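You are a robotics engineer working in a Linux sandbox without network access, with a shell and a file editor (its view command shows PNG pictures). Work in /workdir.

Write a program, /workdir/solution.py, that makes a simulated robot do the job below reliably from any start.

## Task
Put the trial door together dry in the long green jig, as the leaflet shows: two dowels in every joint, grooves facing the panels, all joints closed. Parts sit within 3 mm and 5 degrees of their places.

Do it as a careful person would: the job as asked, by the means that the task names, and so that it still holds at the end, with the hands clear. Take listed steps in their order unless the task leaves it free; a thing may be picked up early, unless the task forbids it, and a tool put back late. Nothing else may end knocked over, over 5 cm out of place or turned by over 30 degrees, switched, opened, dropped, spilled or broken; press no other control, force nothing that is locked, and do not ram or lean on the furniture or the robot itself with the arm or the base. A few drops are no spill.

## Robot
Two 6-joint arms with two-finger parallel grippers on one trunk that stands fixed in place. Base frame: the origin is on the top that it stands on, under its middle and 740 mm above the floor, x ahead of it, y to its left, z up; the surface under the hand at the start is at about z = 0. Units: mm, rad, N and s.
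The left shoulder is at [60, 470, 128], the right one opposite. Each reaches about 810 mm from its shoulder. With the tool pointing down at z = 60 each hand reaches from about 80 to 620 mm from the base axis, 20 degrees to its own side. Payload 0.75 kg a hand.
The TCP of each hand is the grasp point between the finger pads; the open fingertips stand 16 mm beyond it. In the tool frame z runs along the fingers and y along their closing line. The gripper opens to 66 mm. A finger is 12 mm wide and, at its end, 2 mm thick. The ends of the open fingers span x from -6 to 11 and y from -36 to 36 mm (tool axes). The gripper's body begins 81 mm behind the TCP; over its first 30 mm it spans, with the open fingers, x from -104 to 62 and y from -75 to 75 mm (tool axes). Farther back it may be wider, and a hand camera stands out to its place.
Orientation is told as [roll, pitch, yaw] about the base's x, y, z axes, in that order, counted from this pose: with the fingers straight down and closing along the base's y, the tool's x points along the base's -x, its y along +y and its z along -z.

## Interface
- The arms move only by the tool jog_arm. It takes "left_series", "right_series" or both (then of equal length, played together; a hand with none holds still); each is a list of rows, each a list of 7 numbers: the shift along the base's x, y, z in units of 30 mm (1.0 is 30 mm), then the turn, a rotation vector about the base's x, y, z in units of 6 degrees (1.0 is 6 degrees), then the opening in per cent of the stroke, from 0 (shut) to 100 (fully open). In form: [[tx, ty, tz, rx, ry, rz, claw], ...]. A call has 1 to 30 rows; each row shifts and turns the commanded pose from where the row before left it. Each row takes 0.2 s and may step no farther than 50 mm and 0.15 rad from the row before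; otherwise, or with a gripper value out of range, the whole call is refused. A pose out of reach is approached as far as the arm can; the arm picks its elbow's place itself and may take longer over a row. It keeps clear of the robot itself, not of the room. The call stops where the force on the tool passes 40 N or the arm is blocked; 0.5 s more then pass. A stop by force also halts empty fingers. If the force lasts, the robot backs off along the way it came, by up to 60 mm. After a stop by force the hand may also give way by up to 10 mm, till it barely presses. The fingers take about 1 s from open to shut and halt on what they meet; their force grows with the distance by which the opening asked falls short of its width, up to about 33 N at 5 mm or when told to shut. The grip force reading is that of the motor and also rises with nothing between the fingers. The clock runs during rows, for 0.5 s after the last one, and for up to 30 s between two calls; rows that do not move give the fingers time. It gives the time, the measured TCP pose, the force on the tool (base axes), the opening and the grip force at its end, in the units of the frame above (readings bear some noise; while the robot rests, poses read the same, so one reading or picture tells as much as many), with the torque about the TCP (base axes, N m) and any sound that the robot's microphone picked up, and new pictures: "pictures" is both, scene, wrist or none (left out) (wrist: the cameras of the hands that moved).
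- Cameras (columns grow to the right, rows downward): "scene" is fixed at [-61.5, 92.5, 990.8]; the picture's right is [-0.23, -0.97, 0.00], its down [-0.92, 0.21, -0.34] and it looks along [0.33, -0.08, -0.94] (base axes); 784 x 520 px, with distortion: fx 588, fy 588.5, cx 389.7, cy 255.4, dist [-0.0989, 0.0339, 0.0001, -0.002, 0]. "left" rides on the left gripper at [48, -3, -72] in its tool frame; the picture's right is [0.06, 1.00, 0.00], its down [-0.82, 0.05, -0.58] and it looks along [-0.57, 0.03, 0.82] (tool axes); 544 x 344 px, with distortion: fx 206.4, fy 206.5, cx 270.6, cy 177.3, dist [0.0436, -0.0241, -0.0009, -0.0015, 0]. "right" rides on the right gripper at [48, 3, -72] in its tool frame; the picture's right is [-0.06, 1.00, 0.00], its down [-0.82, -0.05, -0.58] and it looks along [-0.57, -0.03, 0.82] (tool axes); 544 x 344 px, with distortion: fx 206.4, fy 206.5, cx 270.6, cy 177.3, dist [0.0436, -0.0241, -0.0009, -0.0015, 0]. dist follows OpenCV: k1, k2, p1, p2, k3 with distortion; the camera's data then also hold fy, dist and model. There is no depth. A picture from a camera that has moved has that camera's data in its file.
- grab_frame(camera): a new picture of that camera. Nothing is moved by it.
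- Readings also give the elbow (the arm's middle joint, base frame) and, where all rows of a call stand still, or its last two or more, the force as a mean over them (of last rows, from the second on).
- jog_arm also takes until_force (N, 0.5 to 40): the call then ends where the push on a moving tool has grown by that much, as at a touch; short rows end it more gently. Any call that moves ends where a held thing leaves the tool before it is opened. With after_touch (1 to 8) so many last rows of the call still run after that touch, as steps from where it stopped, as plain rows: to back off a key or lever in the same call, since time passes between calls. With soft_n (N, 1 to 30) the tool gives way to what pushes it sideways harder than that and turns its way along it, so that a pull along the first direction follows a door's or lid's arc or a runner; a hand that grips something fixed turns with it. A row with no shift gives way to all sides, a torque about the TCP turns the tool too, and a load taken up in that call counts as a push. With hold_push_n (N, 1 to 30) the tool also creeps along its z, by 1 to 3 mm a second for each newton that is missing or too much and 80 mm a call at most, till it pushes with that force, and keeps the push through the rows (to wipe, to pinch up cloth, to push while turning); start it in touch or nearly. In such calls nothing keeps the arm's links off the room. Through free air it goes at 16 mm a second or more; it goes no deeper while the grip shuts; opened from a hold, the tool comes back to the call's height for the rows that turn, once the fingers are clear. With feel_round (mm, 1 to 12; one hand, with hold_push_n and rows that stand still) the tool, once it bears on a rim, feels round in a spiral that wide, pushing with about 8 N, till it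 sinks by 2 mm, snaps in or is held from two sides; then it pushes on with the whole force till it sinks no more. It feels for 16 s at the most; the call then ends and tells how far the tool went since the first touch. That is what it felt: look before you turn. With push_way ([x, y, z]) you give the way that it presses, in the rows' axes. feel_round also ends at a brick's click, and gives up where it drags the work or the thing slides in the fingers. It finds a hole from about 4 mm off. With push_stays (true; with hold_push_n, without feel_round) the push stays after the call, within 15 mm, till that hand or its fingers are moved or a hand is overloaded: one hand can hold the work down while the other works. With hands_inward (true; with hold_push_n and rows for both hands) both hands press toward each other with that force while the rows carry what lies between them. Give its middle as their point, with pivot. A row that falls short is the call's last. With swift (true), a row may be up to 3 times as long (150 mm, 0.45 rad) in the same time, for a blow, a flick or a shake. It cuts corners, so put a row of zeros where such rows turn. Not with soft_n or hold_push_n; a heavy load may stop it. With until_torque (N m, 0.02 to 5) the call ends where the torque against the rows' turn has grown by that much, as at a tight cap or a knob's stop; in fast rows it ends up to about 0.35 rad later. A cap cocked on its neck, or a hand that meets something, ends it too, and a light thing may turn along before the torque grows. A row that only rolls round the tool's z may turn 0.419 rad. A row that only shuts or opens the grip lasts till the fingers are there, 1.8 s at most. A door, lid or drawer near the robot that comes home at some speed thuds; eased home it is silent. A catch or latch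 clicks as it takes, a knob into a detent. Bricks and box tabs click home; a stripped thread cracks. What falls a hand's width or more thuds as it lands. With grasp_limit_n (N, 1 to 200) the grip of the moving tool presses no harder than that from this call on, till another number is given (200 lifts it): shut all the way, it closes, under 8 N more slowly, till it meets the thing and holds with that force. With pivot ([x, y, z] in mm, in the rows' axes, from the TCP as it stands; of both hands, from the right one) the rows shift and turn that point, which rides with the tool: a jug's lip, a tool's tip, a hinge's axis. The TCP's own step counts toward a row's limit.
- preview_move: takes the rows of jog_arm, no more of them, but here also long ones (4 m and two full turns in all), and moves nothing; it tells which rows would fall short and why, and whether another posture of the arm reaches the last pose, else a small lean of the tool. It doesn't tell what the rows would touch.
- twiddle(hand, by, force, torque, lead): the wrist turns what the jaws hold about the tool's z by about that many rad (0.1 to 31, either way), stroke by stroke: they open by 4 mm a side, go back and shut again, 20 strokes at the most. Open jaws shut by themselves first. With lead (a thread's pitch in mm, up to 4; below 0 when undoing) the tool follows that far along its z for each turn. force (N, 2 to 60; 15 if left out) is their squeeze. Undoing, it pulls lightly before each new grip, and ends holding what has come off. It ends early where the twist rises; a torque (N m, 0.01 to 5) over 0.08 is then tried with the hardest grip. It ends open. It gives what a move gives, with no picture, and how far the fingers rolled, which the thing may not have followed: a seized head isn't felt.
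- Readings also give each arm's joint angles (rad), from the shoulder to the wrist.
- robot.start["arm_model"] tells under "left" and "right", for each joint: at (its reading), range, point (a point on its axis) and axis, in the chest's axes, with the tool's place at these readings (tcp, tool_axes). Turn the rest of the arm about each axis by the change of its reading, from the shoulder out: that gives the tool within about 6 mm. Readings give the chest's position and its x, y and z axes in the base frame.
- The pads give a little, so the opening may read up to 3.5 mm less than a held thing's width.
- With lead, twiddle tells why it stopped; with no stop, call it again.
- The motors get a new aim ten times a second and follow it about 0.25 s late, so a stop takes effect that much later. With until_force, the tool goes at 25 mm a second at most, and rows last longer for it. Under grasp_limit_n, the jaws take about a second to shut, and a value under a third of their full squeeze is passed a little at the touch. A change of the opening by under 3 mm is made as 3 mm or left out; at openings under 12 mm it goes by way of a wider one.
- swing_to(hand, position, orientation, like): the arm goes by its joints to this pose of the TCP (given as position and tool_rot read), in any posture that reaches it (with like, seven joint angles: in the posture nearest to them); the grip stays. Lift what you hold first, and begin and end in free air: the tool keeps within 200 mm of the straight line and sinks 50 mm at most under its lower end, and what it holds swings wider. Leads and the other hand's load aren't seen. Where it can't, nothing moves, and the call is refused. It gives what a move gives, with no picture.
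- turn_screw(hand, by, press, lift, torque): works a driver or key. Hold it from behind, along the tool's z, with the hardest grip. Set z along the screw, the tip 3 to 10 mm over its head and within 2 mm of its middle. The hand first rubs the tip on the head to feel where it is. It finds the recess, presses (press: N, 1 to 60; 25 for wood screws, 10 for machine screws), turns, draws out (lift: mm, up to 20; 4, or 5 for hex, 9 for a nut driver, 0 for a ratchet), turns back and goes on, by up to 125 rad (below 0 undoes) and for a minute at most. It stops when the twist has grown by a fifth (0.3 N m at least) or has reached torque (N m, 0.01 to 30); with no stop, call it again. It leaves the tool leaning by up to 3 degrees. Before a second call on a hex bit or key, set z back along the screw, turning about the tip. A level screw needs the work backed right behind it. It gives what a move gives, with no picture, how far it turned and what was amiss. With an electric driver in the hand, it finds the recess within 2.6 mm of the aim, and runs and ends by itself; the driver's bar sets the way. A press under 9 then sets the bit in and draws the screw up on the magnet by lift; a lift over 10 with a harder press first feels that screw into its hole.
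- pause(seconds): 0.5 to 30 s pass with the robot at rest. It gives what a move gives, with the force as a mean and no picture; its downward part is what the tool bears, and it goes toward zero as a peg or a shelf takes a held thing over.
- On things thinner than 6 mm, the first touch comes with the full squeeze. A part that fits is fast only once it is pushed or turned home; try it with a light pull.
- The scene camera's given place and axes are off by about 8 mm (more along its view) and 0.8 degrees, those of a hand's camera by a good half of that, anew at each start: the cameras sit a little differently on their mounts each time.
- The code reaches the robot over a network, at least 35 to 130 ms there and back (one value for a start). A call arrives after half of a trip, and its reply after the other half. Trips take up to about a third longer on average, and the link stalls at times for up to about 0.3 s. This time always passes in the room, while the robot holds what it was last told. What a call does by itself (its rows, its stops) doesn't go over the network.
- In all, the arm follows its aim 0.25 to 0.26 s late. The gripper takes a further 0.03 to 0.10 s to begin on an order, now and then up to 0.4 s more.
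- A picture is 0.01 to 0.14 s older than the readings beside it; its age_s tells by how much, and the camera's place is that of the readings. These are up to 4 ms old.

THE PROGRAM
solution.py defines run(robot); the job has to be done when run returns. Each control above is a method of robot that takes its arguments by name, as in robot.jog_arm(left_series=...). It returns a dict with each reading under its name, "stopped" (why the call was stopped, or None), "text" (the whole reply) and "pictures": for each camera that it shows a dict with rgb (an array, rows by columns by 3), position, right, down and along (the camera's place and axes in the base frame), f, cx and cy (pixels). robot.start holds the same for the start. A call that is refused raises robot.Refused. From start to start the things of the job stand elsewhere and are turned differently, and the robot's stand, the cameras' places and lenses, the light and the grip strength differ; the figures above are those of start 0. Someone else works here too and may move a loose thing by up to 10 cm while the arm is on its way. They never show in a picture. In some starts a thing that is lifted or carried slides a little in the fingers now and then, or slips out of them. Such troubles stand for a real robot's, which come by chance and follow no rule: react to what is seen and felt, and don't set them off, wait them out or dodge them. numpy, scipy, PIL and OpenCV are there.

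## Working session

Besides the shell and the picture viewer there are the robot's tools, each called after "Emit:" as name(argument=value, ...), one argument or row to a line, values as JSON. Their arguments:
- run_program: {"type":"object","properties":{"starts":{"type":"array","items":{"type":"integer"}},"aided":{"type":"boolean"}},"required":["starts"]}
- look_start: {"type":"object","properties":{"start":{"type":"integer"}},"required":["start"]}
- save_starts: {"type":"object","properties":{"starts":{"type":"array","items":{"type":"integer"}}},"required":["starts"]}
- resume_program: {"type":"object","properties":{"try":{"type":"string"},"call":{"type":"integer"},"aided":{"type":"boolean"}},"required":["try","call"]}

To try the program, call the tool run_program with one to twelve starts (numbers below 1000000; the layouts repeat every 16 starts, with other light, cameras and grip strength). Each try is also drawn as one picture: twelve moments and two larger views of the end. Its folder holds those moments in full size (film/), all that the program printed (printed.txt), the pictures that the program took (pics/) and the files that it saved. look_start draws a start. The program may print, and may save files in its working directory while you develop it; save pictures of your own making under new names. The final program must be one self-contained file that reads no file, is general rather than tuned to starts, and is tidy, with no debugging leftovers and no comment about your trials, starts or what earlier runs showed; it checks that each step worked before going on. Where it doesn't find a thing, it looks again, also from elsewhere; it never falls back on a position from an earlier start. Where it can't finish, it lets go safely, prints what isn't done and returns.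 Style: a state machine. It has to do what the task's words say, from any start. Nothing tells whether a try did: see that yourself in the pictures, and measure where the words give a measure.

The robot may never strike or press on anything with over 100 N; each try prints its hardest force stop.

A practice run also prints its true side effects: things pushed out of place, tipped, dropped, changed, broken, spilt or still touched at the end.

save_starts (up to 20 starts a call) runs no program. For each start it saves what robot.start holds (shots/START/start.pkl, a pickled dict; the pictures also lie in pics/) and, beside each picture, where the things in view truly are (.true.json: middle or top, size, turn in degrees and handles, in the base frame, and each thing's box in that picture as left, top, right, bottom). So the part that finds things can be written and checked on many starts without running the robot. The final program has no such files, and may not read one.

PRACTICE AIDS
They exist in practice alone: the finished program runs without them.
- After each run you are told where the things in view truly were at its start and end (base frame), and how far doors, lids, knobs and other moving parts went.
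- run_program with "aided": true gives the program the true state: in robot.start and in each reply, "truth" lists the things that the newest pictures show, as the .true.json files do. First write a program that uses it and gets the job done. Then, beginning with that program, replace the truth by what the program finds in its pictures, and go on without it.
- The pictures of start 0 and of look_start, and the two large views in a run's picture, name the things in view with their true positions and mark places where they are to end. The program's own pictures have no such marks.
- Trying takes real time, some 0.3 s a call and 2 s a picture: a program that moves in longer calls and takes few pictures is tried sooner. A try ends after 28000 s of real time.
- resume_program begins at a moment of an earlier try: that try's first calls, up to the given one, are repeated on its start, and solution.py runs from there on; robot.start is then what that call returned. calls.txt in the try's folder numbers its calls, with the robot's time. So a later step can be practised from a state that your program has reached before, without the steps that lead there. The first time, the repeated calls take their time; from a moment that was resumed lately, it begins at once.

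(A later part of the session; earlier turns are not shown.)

```bash
cd /workdir && cat src/c_vision.py
```

```text
# ------------------------------------------------------------------------------------ vision

ALL_ROUND = unit(np.mgrid[-1:2, -1:2, -1:2].reshape(3, -1).T)


def tone(rgb):
    """Brightness and two colour contrasts, as logarithms: light and colour cast only shift them."""
    mix = np.float32([[0.2, 1.5, 0], [0.2, -1.5, 1.5], [0.2, 0, -1.5]])
    return np.log(np.asarray(rgb, np.float32) + 12) @ mix


def sample(image, spots):
    """The image's values at a two-dimensional array of pixel places."""
    return cv2.remap(image, spots.astype(np.float32), None, cv2.INTER_LINEAR, borderMode=cv2.BORDER_REPLICATE)


def rise(change, steps):
    """The part of changes in tone that goes the expected way; where none is expected, any way counts."""
    return np.where(steps.any(-1), (change * steps).sum(-1), norm(change, axis=-1))


class Picture:
    """A camera's picture, with the arms' postures and openings at that time."""

    def __init__(self, camera, data, reply):
        self.rgb, self.hand = np.ascontiguousarray(data["rgb"]), camera if camera in SIDE else None
        self.q = {hand: read_posture(reply, hand) for hand in SIDE}
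        self.opening = {hand: reply[hand + "_grip_width"] for hand in SIDE}
        self.focal = np.array([data["f"], data.get("fy", data["f"])])
        self.centre = np.array([data["cx"], data["cy"]])
        self.dist = np.array(data.get("dist", np.zeros(5)), float)
        axes = np.array([data["right"], data["down"], data["along"]]).T
        self.told = pose(data["position"], Rotation.from_matrix(axes).as_matrix())
        self.sharp = cv2.GaussianBlur(self.rgb.astype(np.float32), (0, 0), 0.6)
        self.tones = {blur: tone(cv2.GaussianBlur(self.sharp, (0, 0), blur)) for blur in (1, 2)}
        self.free = None

    def cover(self, image, hulls):
        """Fills in the outlines of convex sets of points that are given in the camera's axes."""
        for hull in hulls:
            points = hull[hull[:, 2] > 10]
            if len(points):
                cv2.fillConvexPoly(image, cv2.convexHull(np.int32(np.round(self.pixels(points)))), 1)
        return image

    def shows(self, spots):
        u, v = np.moveaxis(np.round(spots).astype(int), -1, 0)
        return self.free[np.clip(v, 0, self.free.shape[0] - 1), np.clip(u, 0, self.free.shape[1] - 1)]

    def pixels(self, points):
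        """Where points that are given in the camera's axes appear."""
        x, y = np.moveaxis(points[..., :2] / np.maximum(points[..., 2:], 1e-3), -1, 0)
        k1, k2, p1, p2, k3 = self.dist
        r2 = np.minimum(x * x + y * y, 2.9)
        scale = 1 + r2 * (k1 + r2 * (k2 + r2 * k3)) + 2 * np.clip(p1 * y + p2 * x, -0.05, 0.05)
        return np.stack([x * scale + p2 * r2, y * scale + p1 * r2], -1) * self.focal + self.centre

    def rays(self, spots):
        matrix = np.diag([*self.focal, 1.0])
        matrix[:2, 2] = self.centre
        flat = cv2.undistortPointsIter(spots.reshape(-1, 1, 2), matrix, self.dist, None, None, (3, 25, 1e-3))
        return np.c_[flat[:, 0], np.ones(len(flat))]

    def contrast(self, spots, normals, steps, blur):
        """How well edges at these places (one row for each guess) show the expected steps in tone."""
        reach = normals * (blur + 0.5)
        change = sample(self.tones[blur], spots + reach) - sample(self.tones[blur], spots - reach)
        return np.where(self.shows(spots), np.tanh(rise(change, steps) / 0.25), 0.15).mean(-1)

    def find_edges(self, spots, normals, steps, reach):
        """For each spot: how far along its normal the expected edge lies, and whether there is one."""
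        offsets = np.arange(-np.ceil(reach) - 1.5, np.ceil(reach) + 1.6, 0.5)
        line = spots[:, None] + normals[:, None] * offsets[:, None]
        along = normals[:, None, ::-1] * (1, -1)
        profile = sum(sample(self.sharp, line + along * k) for k in (-0.8, 0, 0.8)) / 3
        tones = tone(profile)
        step = rise(tones[:, 5:-1] - tones[:, 1:-5], steps[:, None])
        slope = norm(profile[:, 3:-1] - profile[:, 1:-3], axis=2)
        before, here, after = slope[:, :-2], slope[:, 1:-1], slope[:, 2:]
        peak = (here >= before) & (here > after) & (here > 5) & (step > 0.04)
        score = peak * np.minimum(step, 0.25) * np.exp(-0.5 * (offsets[3:-3] / reach) ** 2)
        best = np.arange(len(spots)), score.argmax(1)
        fine = (before - after)[best] / np.minimum((before - 2 * here + after)[best], -1e-6)
        return offsets[3:-3][best[1]] + 0.25 * np.clip(fine, -1, 1), score[best] > 0


class Unknown:
    """Six numbers of the filter's state: a pose, corrected in its own axes, or six joint errors."""

    def __init__(self, value, first):
        self.value, self.rows = value, slice(first, first + 6)

    def corrected(self, change):
        d = change[self.rows]
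        return self.value + d if self.value.ndim == 1 else self.value @ pose(d[:3], rot(d[3:]))


class Body:
    """A thing of the job.  Its place is given in the axes of its bearer: a hand, a body or None for the bench."""

    def __init__(self, shape, place, bearer):
        self.shape, self.place, self.bearer = shape, place, bearer
        self.veiled = 0.0  # a holder may hide it up to this height


class World:
    """What is known of the things, of the arms' errors and of the cameras' mounts."""

    OFFSET = np.array([1.2, 1.2, 1.2, 3, 3, 3]) * DEG
    DRIFT = np.array([0.06, 0.06, 0.06, 0.1, 0.1, 0.1]) * DEG
    JITTER = np.array([0.035, 0.035, 0.04, 0.06, 0.06, 0.06]) * DEG

    def __init__(self, scene, mounts, postures):
        self.unknowns, self.cov, self.bodies = [], np.zeros((0, 0)), []
        self.random = np.random.default_rng(0)
        self.q = dict(postures)
        self.scene = self.unknown(scene, np.zeros(6))
        self.mount = {h: self.unknown(mounts[h], [4, 4, 6] + [0.3 * DEG] * 3) for h in SIDE}
        self.errors = {h: [self.unknown(np.zeros(6), spread) for spread in (self.OFFSET, self.DRIFT, self.JITTER)]
                       for h in SIDE}

    def unknown(self, value, spread):
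        self.unknowns.append(Unknown(value, len(self.cov)))
        self.cov = np.pad(self.cov, (0, 6))
        self.cov[-6:, -6:] = np.diag(np.square(spread))
        return self.unknowns[-1]

    def add(self, shape, place, spread, bearer=None):
        self.bodies.append(Body(shape, self.unknown(place, spread), bearer))
        return self.bodies[-1]

    def state(self):
        return {u: u.value for u in self.unknowns}, self.cov.copy(), dict(self.q), list(self.bodies)

    def restore(self, state):
        values, cov, q, bodies = state
        self.unknowns, self.cov, self.q, self.bodies = list(values), cov.copy(), dict(q), list(bodies)
        for unknown, value in values.items():
            unknown.value = value

    def best_of(self, fit, options):
        """Tries a fit with each option, keeps the outcome of the one that scores best and tells that score."""
        before, outcomes = self.state(), []
        for option in options:
            outcomes.append((fit(option), self.state()))
            self.restore(before)
        score, state = max(outcomes, key=lambda outcome: outcome[0])
        self.restore(state)
        return score

    def fade(self, unknown, keep, added):
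        self.cov[unknown.rows] *= np.reshape(keep, (-1, 1))
        self.cov[:, unknown.rows] *= keep
        self.cov[unknown.rows, unknown.rows] += added

    def moved(self, hand, q):
        """Takes a new posture of an arm; its small errors change with the way it has gone."""
        if np.array_equal(q, self.q[hand]):
            return
        _, drift, jitter = self.errors[hand]
        change = np.abs(q - self.q[hand])
        for error, spread, keep in ((drift, self.DRIFT, np.exp(-norm(change) / 0.5 - change / 0.05)),
                                    (jitter, self.JITTER, np.exp(-change / 0.001))):
            error.value = error.value * keep
            self.fade(error, keep, np.diag(spread**2 * (1 - keep**2)))
        self.q[hand] = q

    def loosen(self, body, spread, about=(0, 0, 0), keep=1.0):
        """Allows that a body has shifted and turned, in its own axes, about a point of it."""
        A = adjoint(pose(about))
        self.fade(body.place, keep, A @ np.diag(np.square(spread)) @ A.T)

    def put(self, body, bearer, place, spread, about=(0, 0, 0)):
        """Hands a body over to a new bearer, in whose axes the place is given."""
        body.bearer, body.place.value, body.veiled = bearer, place, 0.0
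        self.loosen(body, spread, about, keep=0.0)

    def turn_about(self, body):
        """Gives a body the axes of its twin that is turned half round."""
        body.place.value = body.place.value @ HALF_TURN
        self.fade(body.place, np.array([-1.0, -1, 1, -1, -1, 1]), 0.0)

    def joint_error(self, hand):
        return sum(error.value for error in self.errors[hand])

    def tool(self, hand):
        return forward(hand, self.q[hand] + self.joint_error(hand))[0]

    def place(self, body):
        """The pose of a body or of any other bearer in the base frame."""
        if isinstance(body, Body):
            return self.place(body.bearer) @ body.place.value
        return self.tool(body) if body else np.eye(4)

    def chain(self, bearer, unknown):
        """A pose in the base frame, and its twist for a change of each number of the state."""
        T, A = np.eye(4), np.zeros((6, len(self.cov)))
        if isinstance(bearer, Body):
            T, A = self.chain(bearer.bearer, bearer.place)
        elif bearer:
            T, axes = forward(bearer, self.q[bearer] + self.joint_error(bearer))
            for error in self.errors[bearer]:
                A[:, error.rows] = axes
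        T = T @ unknown.value
        A[:, unknown.rows] = adjoint(T)
        return T, A

    def camera(self, picture):
        for hand in SIDE:
            self.moved(hand, picture.q[hand])
        return self.chain(picture.hand, self.mount.get(picture.hand, self.scene))

    def mask(self, picture):
        """Marks the pixels that the robot does not cover."""
        robot, view = np.zeros(picture.rgb.shape[:2], np.uint8), inv(self.camera(picture)[0])
        for hand, opening in picture.opening.items():
            if hand != picture.hand:
                balls = arm_balls(hand, self.q[hand] + self.joint_error(hand), opening)[:, None]
                picture.cover(robot, apply(view, balls[..., :3]) + balls[..., 3:] * ALL_ROUND)
                continue
            for sign in (1, -1):
                line = picture.pixels(apply(inv(self.mount[hand].value), finger_outline(sign, opening)))
                base, low = line[0] - (0, 6), line[-1] + 3 * (line[-1] - line[-2])
                outline = [base + (sign * 600, 0), base, *line, low, low + (sign * 600, 0)]
                cv2.fillPoly(robot, [np.int32(np.round(outline))], 1)
        robot[[0, -1]] = robot[:, [0, -1]] = 1
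        picture.free = cv2.dilate(robot, cv2.getStructuringElement(cv2.MORPH_ELLIPSE, (7, 7))) == 0
        return picture

    def view(self, picture, body):
        """A body's pose in the camera's axes, and its twist in its own axes for each number of the state."""
        (camera, by_camera), (place, by_place) = self.camera(picture), self.chain(body.bearer, body.place)
        return inv(camera) @ place, adjoint(inv(place)) @ (by_place - by_camera)

    def cast(self, eye, rays):
        """Depth, paint and unsigned normal of what the rays hit."""
        depth = np.where(rays[:, 2] < -1e-3, (eye[2] + 5) / np.maximum(-rays[:, 2], 1e-3), 1e6)
        x, y, _ = (eye + rays * depth[:, None]).T
        paint = np.where((x > 0) & (x < 490) & (np.abs(y) < 480), BENCH, BACKDROP)
        normal = np.tile(Z, (len(rays), 1))
        for body in self.bodies:
            T = self.place(body)
            far, colour, face = body.shape.cast(apply(inv(T), eye), rays @ T[:3, :3])
            hit = far < depth
            depth[hit], paint[hit] = far[hit], colour[hit]
            normal[hit] = 0.3 if body.shape is DOWEL else np.abs(T[:3, face[hit]].T)
        return depth, paint, normal

    def outline(self, picture, body):
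        """The points on a body's edges that should show well, with their normals and steps in tone.

        The step is zero where it cannot be foreseen: at a dowel, before the backdrop, between two upright faces.
        """
        camera, view = self.camera(picture)[0], self.view(picture, body)[0]
        points, ways = body.shape.edges(inv(view)[:3, 3])
        seen = apply(view, points)
        spots = picture.pixels(seen)
        along = picture.pixels(apply(view, points + 0.2 * ways)) - spots
        normals = unit(along)[:, ::-1] * (1, -1)
        rows = np.flatnonzero((seen[:, 2] > 20) & (norm(seen[:, :2], axis=1) < 1.5 * seen[:, 2])
                              & picture.shows(spots))
        rows = rows[self.cast(camera[:3, 3], seen[rows] @ camera[:3, :3].T)[0] > 1 - 0.3 / seen[rows, 2]]
        cells = np.c_[np.round(spots[rows] / (1.5 if body.shape is DOWEL else 2.5)), np.round(ways[rows])]
        rows = rows[np.unique(cells, axis=0, return_index=True)[1]]
        if not len(rows):
            return points[rows], normals[rows], np.zeros((0, 3))
        beside = spots[rows] + normals[rows] * np.array([-2.2, -0.3, 0.3, 2.2])[:, None, None]
        _, paint, facing = self.cast(camera[:3, 3], picture.rays(beside) @ camera[:3, :3].T)
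        looks = np.c_[tone(COLOURS[paint] * (0.55 + 0.45 * facing[:, 2:])), 0.15 * facing[:, :2]]
        paint, changes = paint.reshape(4, -1), np.diff(looks.reshape(4, -1, 5), axis=0)
        before, size, after = norm(changes, axis=2)
        good = (size > 0.12) & (np.maximum(before, after) < 0.6 * size) & (paint != VAGUE).all(0)
        good &= apply(camera, seen[rows])[:, 2] > body.veiled + 3
        steps = changes[1, :, :3]
        foreseen = (norm(steps, axis=1) > 0.12) & ~np.isin(paint[1:3], (BACKDROP, BEECH)).any(0)
        foreseen &= (paint[1:3] != SAGE).all(0) | (paint[1:3] == BENCH).any(0)
        return points[rows[good]], normals[rows[good]], (unit(steps) * foreseen[:, None])[good]

    @staticmethod
    def flow(picture, view, points):
        """Where a body's points appear, and how that changes with a twist of the body."""
        spots = picture.pixels(apply(view, points))
        moved = np.stack([points + 0.01 * e for e in np.eye(3)] + [points + np.cross(1e-4 * e, points)
                                                                   for e in np.eye(3)])
        change = (picture.pixels(apply(view, moved)) - spots) / np.repeat([0.01, 1e-4], 3)[:, None, None]
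        return spots, np.moveaxis(change, 0, -1)

    def search(self, picture, spots, flow, normals, steps, cov):
        """The twist, among those that the filter allows, that lays the outline best on the picture."""
        rows = self.random.permutation(len(spots))[:400]
        spots, flow, normals, steps = spots[rows], flow[rows], normals[rows], steps[rows]
        root = np.linalg.cholesky(cov + 1e-14 * np.eye(6))
        flow = np.float32(flow @ root).reshape(-1, 6).T
        guesses = self.random.normal(size=(2500, 6)) * self.random.uniform(0.2, 1.5, (2500, 1))
        for blur in (2, 2, 2, 1, 1, 1):
            moved = np.float32(spots) + (np.float32(guesses) @ flow).reshape(len(guesses), -1, 2)
            score = picture.contrast(moved, np.float32(normals), steps, blur) - 0.004 * (guesses**2).sum(1)
            best = guesses[np.argsort(-score)[:20]]
            scatter = self.random.normal(size=(300, 20)) @ (best - best.mean(0)) / 8
            guesses = np.vstack([best, best[self.random.integers(0, 6, 300)] + scatter])
        return root @ best[0]

    def observe(self, picture, body, need=0.5):
        """Fits a body to a picture.  Tells the share of its outline that was found, and the outline's size.

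        The filter takes the fit only if that share is as large as needed.
        """
        view, A = self.view(picture, body)
        start = [Unknown(u.value, u.rows.start) for u in self.unknowns]
        gain, shift = self.cov @ A.T, np.zeros(6)
        cov = A @ gain
        points, normals, steps = self.outline(picture, body)
        if len(points) < 8:
            return 0.0, 0
        slack = adjoint(pose(points.mean(0))) * np.repeat([0.1, 0.001], 3)
        cov += slack @ slack.T
        spots, flow = self.flow(picture, view, points)
        doubt = np.sqrt(np.percentile(np.einsum("nik,kl,nil->n", flow, cov, flow), 80))

        def settle(twist):
            change = gain @ np.linalg.solve(cov, twist)
            for unknown, was in zip(self.unknowns, start):
                unknown.value = was.corrected(change)

        if doubt > 1.3:
            shift = self.search(picture, spots, flow, normals, steps, cov)
        for reach in (3, 2, 1.5):
            if doubt > 1.3 and reach != 2:
                settle(shift)
                points, normals, steps = self.outline(picture, body)
                if len(points) < 8:
                    settle(0 * shift)
                    return 0.0, 0
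            spots, flow = self.flow(picture, view @ pose(shift[:3], rot(shift[3:])), points)
            offset, found = picture.find_edges(spots, normals, steps, reach)
            J = np.einsum("ni,nik->nk", normals, flow)
            target = offset + J @ shift
            for _ in range(6):
                weight = found / (1 + ((target - J @ shift) / (0.3 * reach)) ** 2) / 0.8**2
                information = J.T @ (J * weight[:, None])
                shift = np.linalg.solve(information + inv(cov), J.T @ (weight * target))
        share = np.mean(found & (np.abs(target - J @ shift) < 0.8))
        settle(shift * (share >= need))
        if share >= need:
            self.cov -= gain @ np.linalg.solve(np.eye(6) + information @ cov, information) @ gain.T
            self.cov = (self.cov + self.cov.T) / 2
        return share, len(points)

    def see_fingers(self, picture):
        """Finds how a camera sits on its hand from the outline of the open fingers."""
        mount, share = self.mount[picture.hand], np.linspace(0.15, 0.85, 12)[:, None]
        points, ways, signs = [], [], []
        for sign in (1, -1):
            back, ridge, front, rear, low = finger_outline(sign, picture.opening[picture.hand])
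            for a, b in (((back + ridge) / 2, ridge), (front, rear), (rear, (rear + low) / 2)):
                points.append(a + share * (b - a))
                ways.append(np.tile(sign * unit(b - a), (len(share), 1)))
        points, ways = np.vstack(points), np.vstack(ways)
        view, A = inv(mount.value), -adjoint(mount.value)
        gain = self.cov[:, mount.rows] @ A.T
        cov = A @ gain[mount.rows] + np.diag(np.repeat([0.1, 0.002], 3) ** 2)
        spots, flow = self.flow(picture, view, points)
        normals = unit(picture.pixels(apply(view, points + ways)) - spots)[:, ::-1] * (-1, 1)
        steps = np.tile(np.float32([1, 0, 0]), (len(points), 1))
        picture.free = np.ones(picture.rgb.shape[:2], bool)
        shift = self.search(picture, spots, flow, normals, steps, cov)
        for reach in (3, 2, 1.5):
            spots, flow = self.flow(picture, view @ pose(shift[:3], rot(shift[3:])), points)
            offset, found = picture.find_edges(spots, normals, steps, reach)
            J = np.einsum("ni,nik->nk", normals, flow)
            target = offset + J @ shift
            for _ in range(6):
                weight = found / (1 + ((target - J @ shift) / (0.3 * reach)) ** 2) / 0.8**2
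                information = J.T @ (J * weight[:, None])
                shift = np.linalg.solve(information + inv(cov), J.T @ (weight * target))
        share = np.mean(found & (np.abs(target - J @ shift) < 0.8))
        if share >= 0.6:
            change = gain @ np.linalg.solve(cov, shift)
            for unknown in self.unknowns:
                unknown.value = unknown.corrected(change)
            self.cov -= gain @ np.linalg.solve(np.eye(6) + information @ cov, information) @ gain.T
        return share
```

```bash
cd /workdir && cat src/e_motion.py
```

```text
# ------------------------------------------------------------------------------------ motion

class Trouble(Exception):
    """A step did not go as it should."""


# What stands fixed round the station, as poses and half sizes: the camera's post, the walls on the left
# and behind the bench, and the two leaflets as far forward as they may lean.
FIXTURES = [(pose((0, 0, 400)), (25, 25, 400)), (pose((300, 700, 400)), (900, 90, 900)),
            (pose((760, 0, 400)), (90, 1200, 900))]
FIXTURES += [(pose((465, y, 0), rot(Y * 31 * DEG)) @ pose((50, 0, 150)), (50, 290, 150)) for y in (40, -780)]
ROW_UNITS = np.repeat([30, 6 * DEG], 3)
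LEVERS = np.array([450, 450, 350, 220, 220, 180])  # about how far the hand goes as each joint turns


def joint_line(start, end, step):
    return list(np.linspace(start, end, int(norm((end - start) * LEVERS) / step) + 2)[1:])


class Space:
    """The room that an arm and its load have among the things and beside the other arm."""

    def __init__(self, rig, hand, floor=36.0, ignore=(), other_poses=(), opening=None):
        world, other = rig.world, OTHER[hand]
        self.hand, self.floor, self.opening = hand, floor, opening or max(rig.width(hand), rig.arms[hand].opening)
        boxes = FIXTURES + [(world.place(b) @ pose(b.shape.limits.mean(0)), b.shape.size / 2)
                            for b in world.bodies if b.bearer != hand and b not in ignore]
        self.frames, self.halves = inv([T for T, _ in boxes]), np.array([half for _, half in boxes])
        self.other = np.vstack([arm_balls(other, inverse(other, T), rig.width(other))
                                for T in other_poses or [world.tool(other)]])
        self.load = np.zeros((0, 4))
        for body in world.bodies:
            if body.bearer == hand:
                radius, (low, high) = body.shape.size[0] / 2, body.shape.limits
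                grid = [np.linspace(a + radius, b - radius, 1 + int((b - a) / 18)) for a, b in zip(low, high)]
                centres = apply(body.place.value, np.stack(np.meshgrid(*grid), -1).reshape(-1, 3))
                self.load = np.c_[centres, np.full(len(centres), radius)]

    def gaps(self, T, spare=0.0):
        """The arm's gap to each obstacle at a pose of the tool; the last is far below zero if it is out of reach."""
        q = inverse(self.hand, T)
        balls = np.vstack([arm_balls(self.hand, q, self.opening), np.c_[apply(T, self.load[:, :3]), self.load[:, 3]]])
        centres, radii = balls[:, :3], balls[:, 3]
        local = centres @ self.frames[:, :3, :3].transpose(0, 2, 1) + self.frames[:, None, :3, 3]
        things = box_distance(local, self.halves[:, None])
        arm = (cdist(centres, self.other[:, :3]) - self.other[:, 3]).min(1) - 10
        gaps = (np.vstack([things, arm, centres[:, 2] - self.floor]) - radii).min(1)
        return np.append(gaps, 1000 if comfortable(self.hand, q, spare) else -1000)

    def room(self, T, spare=0.0):
        return self.gaps(T, spare).min()

    def route(self, start, goal, margin=18.0):
        """Waypoints of a short way that keeps a margin, which may shrink toward what is near the way's ends."""
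        random, ends = np.random.default_rng(0), [(T, self.gaps(T)) for T in (start, goal)]

        def free(q):
            T, wanted = forward(self.hand, q)[0], margin
            for end, gaps in ends:
                way = span(T, end)
                wanted = np.minimum(wanted, np.r_[gaps[:-1] - 2 + 0.08 * way, gaps[-1] if way < 50 else margin])
            return np.allclose(inverse(self.hand, T), q) and (self.gaps(T) >= wanted).all()

        def grow(tree, aim):
            branch = min(tree, key=lambda path: norm((path[-1] - aim) * LEVERS))
            steps = list(takewhile(free, joint_line(branch[-1], aim, 12)))
            tree += [branch + steps[:count] for count in (len(steps) // 2, len(steps)) if count]
            return branch + steps

        roots = np.array([inverse(self.hand, T) for T in (start, goal)])
        trees, aim, paths = [[[root]] for root in roots], roots[1], [None, None]
        for attempt in range(1500):
            first = attempt % 2
            paths[first] = grow(trees[first], aim)
            paths[1 - first] = grow(trees[1 - first], paths[first][-1])
            if np.allclose(paths[0][-1], paths[1][-1]):
                break
            share = np.clip(random.uniform(-0.5, 1.5), 0, 1)
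            aim = (1 - share, share) @ roots + random.normal(0, random.choice((25, 60, 150)), 6) / LEVERS
        else:
            raise Trouble("there is no free way")
        way = paths[0] + paths[1][-2::-1]
        for _ in range(80 * bool(attempt)):
            a, b = sorted(random.choice(len(way), 2, replace=False))
            shortcut = joint_line(way[a], way[b], 12)
            if len(shortcut) < b - a and all(map(free, random.permutation(shortcut))):
                way[a + 1:b + 1] = shortcut
        return [forward(self.hand, q)[0] for q in way[:0:-2][::-1]]


class Arm:
    """The commanded state of an arm, and the dead band that friction gives each of its joints."""

    # The middle and the half width of the bands, and what each mm of lever of the hand's weight adds to them.
    MIDDLE = DEG * np.array([(0, 0.21, -0.04, 0.03, -0.07, 0), (0, -0.00344, -0.00084, -0.0054, -0.0031, 0)])
    HALF = DEG * np.array([(0.125, 0.16, 0.22, 0.155, 0.225, 0.12), (0, 0.0021, 0.00085, 0.0004, 0.0005, 0)])
    SCATTER = np.repeat([0.38, 0.13 * DEG], 3)  # of the pose that a call ends at
    GIVE = DEG / np.array([3000, 4000, 7000, 1800, 2800, 1000])  # of each joint, for a torque of 1 N mm

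    def __init__(self, hand, reply):
        self.hand, self.aim, self.opening = hand, read_pose(reply, hand), 66.0

    def lead(self, q, ways):
        """By how much the command has to lead joints that move these ways, or that are to stay put."""
        lever = -effects(self.hand, q, -100 * Z)[2]
        return self.MIDDLE[0] + self.MIDDLE[1] * lever + np.sign(ways) * (self.HALF[0] + self.HALF[1] * abs(lever))

    def commands(self, q, postures, strain=0.0):
        """Commanded poses that take the joints through postures and ease them to rest; a strain makes them push."""
        aims, ways = [self.aim], np.zeros(6)
        for count, posture in enumerate(postures, 1):
            change = posture - q
            moves = np.abs(change) > np.where(change * ways > 0, 0.0, 0.02 * DEG)
            q, ways = q + change * moves, np.where(moves, change, ways)
            command = q + self.lead(q, ways) + strain * min(count / 3, 1)
            aims += straight(aims[-1], forward(self.hand, command)[0], 31)
        almost = shifted(aims[-1], 0.07 * difference(aims[-2], aims[-1]))
        return [*aims[1:-1], almost, aims[-1], aims[-1], aims[-1]]

    def rows(self, aims):
        rows = []
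        for aim in aims:
            step = np.round(difference(aim, self.aim) / ROW_UNITS, 3)
            rows.append([*map(float, step), float(np.clip(self.opening / 0.66, 0, 100))])
            self.aim = shifted(self.aim, step * ROW_UNITS)
        return rows


class Rig:
    """The robot, moved in true poses: its errors, as far as the world knows them, are allowed for."""

    def __init__(self, robot):
        self.robot, self.reply = robot, robot.start
        self.arms = {h: Arm(h, self.reply) for h in SIDE}
        told = {name: Picture(name, data, self.reply).told for name, data in self.reply["pictures"].items()}
        self.world = World(told["scene"], {h: inv(read_pose(self.reply, h)) @ told[h] for h in SIDE},
                           {h: read_posture(self.reply, h) for h in SIDE})

    def take(self, reply):
        self.reply = reply
        for hand in SIDE:
            self.world.moved(hand, read_posture(reply, hand))

    def width(self, hand):
        return self.reply[hand + "_grip_width"]

    def force(self, hand):
        return np.array(self.reply.get(hand + "_mean force", self.reply[hand + "_ft_force"]))

    def picture(self, camera):
        data = self.robot.grab_frame(camera=camera)["pictures"][camera]
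        return self.world.mask(Picture(camera, data, self.reply))

    def play(self, aims):
        """Sends commanded poses, one for each row.  Tells whether the call was cut short."""
        count = max(map(len, aims.values()))
        for first in range(0, count, 30):
            series = {h + "_series": self.arms[h].rows((a + a[-1:] * count)[first:min(first + 30, count)])
                      for h, a in aims.items()}
            self.take(self.robot.jog_arm(**series))
            if self.reply["stopped"] or "out of reach" in self.reply["text"]:
                for hand in SIDE:
                    self.arms[hand].aim = read_pose(self.reply, hand)
                return True
        return False

    def swing(self, hand, command):
        """Gives the joints a command outright, which leaves the commanded pose exactly known."""
        aim = forward(hand, command)[0]
        angles = Rotation.from_matrix(aim[:3, :3] @ TOOL_DOWN).as_euler("xyz")
        self.take(self.robot.swing_to(hand=hand, position=aim[:3, 3].tolist(), orientation=angles.tolist(),
                                      like=np.insert(command, 2, 0).tolist()))
        self.arms[hand].aim = aim

    def relax(self, hand):
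        """Lets an arm stay where it is without pushing."""
        q = self.world.q[hand]
        try:
            self.swing(hand, q + self.arms[hand].lead(q, 0))
        except self.robot.Refused:
            log('  RELAX REFUSED')
            self.play({hand: self.arms[hand].commands(q, [q])})

    def drive(self, aims):
        if self.play(aims):
            for hand in SIDE:
                self.relax(hand)
            raise Trouble("a move was cut short")

    def follow(self, paths):
        """Takes one arm or both through lists of joint readings."""
        self.drive({hand: self.arms[hand].commands(self.world.q[hand], path) for hand, path in paths.items()})

    def line(self, hand, waypoints, step=24.0):
        """Joint readings along straight lines through true poses."""
        poses = [self.world.tool(hand)]
        for goal in waypoints:
            poses += straight(poses[-1], goal, step)
        return np.array([inverse(hand, T) - self.world.joint_error(hand) for T in poses[1:]])

    def go(self, hand, *waypoints, step=24.0):
        self.follow({hand: self.line(hand, waypoints, step)})

    def travel(self, hand, goal):
        """Goes to a pose by a way that is clear of everything known."""
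        self.go(hand, *Space(self, hand).route(self.world.tool(hand), goal))

    def effects(self, hand, point):
        return effects(hand, self.world.q[hand] + self.world.joint_error(hand), point)

    def nudge(self, hand, goal, point, limits):
        """A fine move by only those joints that are worth their scatter, judged at a point of the tool."""
        wanted = np.r_[difference(goal @ pose(point), self.world.tool(hand) @ pose(point)) / limits, np.zeros(6)]
        gains = np.r_[self.effects(hand, point) / np.reshape(limits, (6, 1)), np.eye(6) / (6 * DEG)]
        scatter = np.minimum(norm(inv(self.effects(hand, 0 * Z)) * Arm.SCATTER, axis=1), 0.2 * DEG)
        choices = []
        for used in list(product((0, 1), repeat=6))[1:]:
            change = np.linalg.lstsq(gains * used, wanted, rcond=1e-9)[0] * used
            left = np.abs(gains @ change - wanted)
            choices.append((norm(np.maximum(left, 8 * left - 4))**2 + norm(gains * used * scatter)**2, change))
        q, change = self.world.q[hand], min(choices, key=lambda choice: choice[0])[1]
        self.follow({hand: joint_line(q, q + change, 8)})

    def bring(self, hand, goal, point, leeway):
        """Moves an empty hand straight to a pose, till a point of it is within so much of its place."""
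        self.go(hand, goal, step=7)
        for _ in range(5):
            if (np.abs(apply(goal, point) - apply(self.world.tool(hand), point)) < leeway).all():
                return
            self.nudge(hand, goal, point, (*leeway, 0.025, 0.025, 0.025))

    def sink(self, hand, point, depth):
        """Joint readings that lower a point of the tool by the shoulder alone, so that it cannot stray."""
        q = self.world.q[hand]
        return joint_line(q, q - np.eye(6)[1] * depth / self.effects(hand, point)[2, 1], 3)

    def steer(self, hand, point, shift):
        """Joint readings that shift a point of the tool a little by the shoulder and the wrist, which rub least."""
        joints = np.eye(6)[:, [1, 3, 4, 5]]
        return self.world.q[hand] + joints @ np.linalg.solve(self.effects(hand, point)[[0, 1, 2, 5]] @ joints, [*shift, 0])

    def stroke(self, hand, path, point, sway=(), force=0.0, pace=1.0, slack=False):
        """Commands to follow a path in touch and bear down; a slack stroke does not insist on the path's start.

        Meanwhile a point of the tool sways along x and y, and about z and y, by as many of these as are given.
        """
        gains, sway = self.effects(hand, point), np.pad(sway, (0, 4 - len(sway)))
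        moves = np.vstack([np.pad(inv(gains[[0, 1, 5], 3:]).T, ((0, 0), (3, 0))), inv(gains)[:, 4]])
        path = [*path] + [path[-1]] * (26 - len(path) if sway.any() else 3 * bool(force))
        k = np.arange(1, len(path) + 1)[:, None]
        figure = np.sin(pace * k * (1.1, 0.75, 0.55, 1.1)) * np.minimum(np.minimum(k, k[::-1] - 1) / 6, 1) * sway
        start = path[0] if slack else self.world.q[hand]
        return self.arms[hand].commands(start, path + figure @ moves, -gains[2] * Arm.GIVE * force)

    def sweep(self, hand, *stroke, **how):
        self.drive({hand: self.stroke(hand, *stroke, **how)})

    def jaws(self, hand, opening):
        self.arms[hand].opening = opening
        self.drive({hand: [self.arms[hand].aim] * 3})


class Touch:
    """A hand's fingertips on a point of a seated part, which belongs at a level and leans by so much."""

    def __init__(self, rig, hand, tip, level, lean):
        self.rig, self.hand, self.tip, self.lean, self.way_out = rig, hand, tip, lean, None
        self.drift = np.array([level / 250, 0])  # by which a hand strays as it presses
        self.aim = np.append(apply(rig.world.tool(hand), tip)[:2] - lean, level)

    def off(self):
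        return apply(self.rig.world.tool(self.hand), self.tip) - self.aim

    def stroke(self, sway, force):
        """Commands for a round of pressing, which also steers the door toward plumb."""
        off = self.off()[:2]
        self.drift = np.clip(self.drift + 0.2 * (off - self.lean), -2, 2) * any(sway)
        self.lean = self.lean - np.clip(0.6 * self.lean, -1.5, 1.5)
        shift = np.append(-np.clip(0.6 * off, -1.5, 1.5) - self.drift, -0.5)
        return self.rig.stroke(self.hand, [self.rig.steer(self.hand, self.tip, shift)], self.tip, sway, force)


class Hold(Touch):
    """A hand that bears on a part with its grip or its palm, and keeps over the pose that it has when the part is home."""

    def __init__(self, rig, hand, tip, home, way_out=None):
        self.rig, self.hand, self.tip, self.home, self.way_out = rig, hand, tip, home, way_out
        self.drift, self.aim = np.zeros(2), apply(home, tip)

    def stroke(self, sway, force):
        off = self.off()
        self.drift = np.clip(self.drift + 0.3 * np.clip(off[:2], -1.5, 1.5), -2, 2)
        goal = pose([*-self.drift, off[2] - 0.5]) @ self.home
        return self.rig.stroke(self.hand, self.rig.line(self.hand, [goal]), self.tip, sway, force + 5, slack=True)
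```

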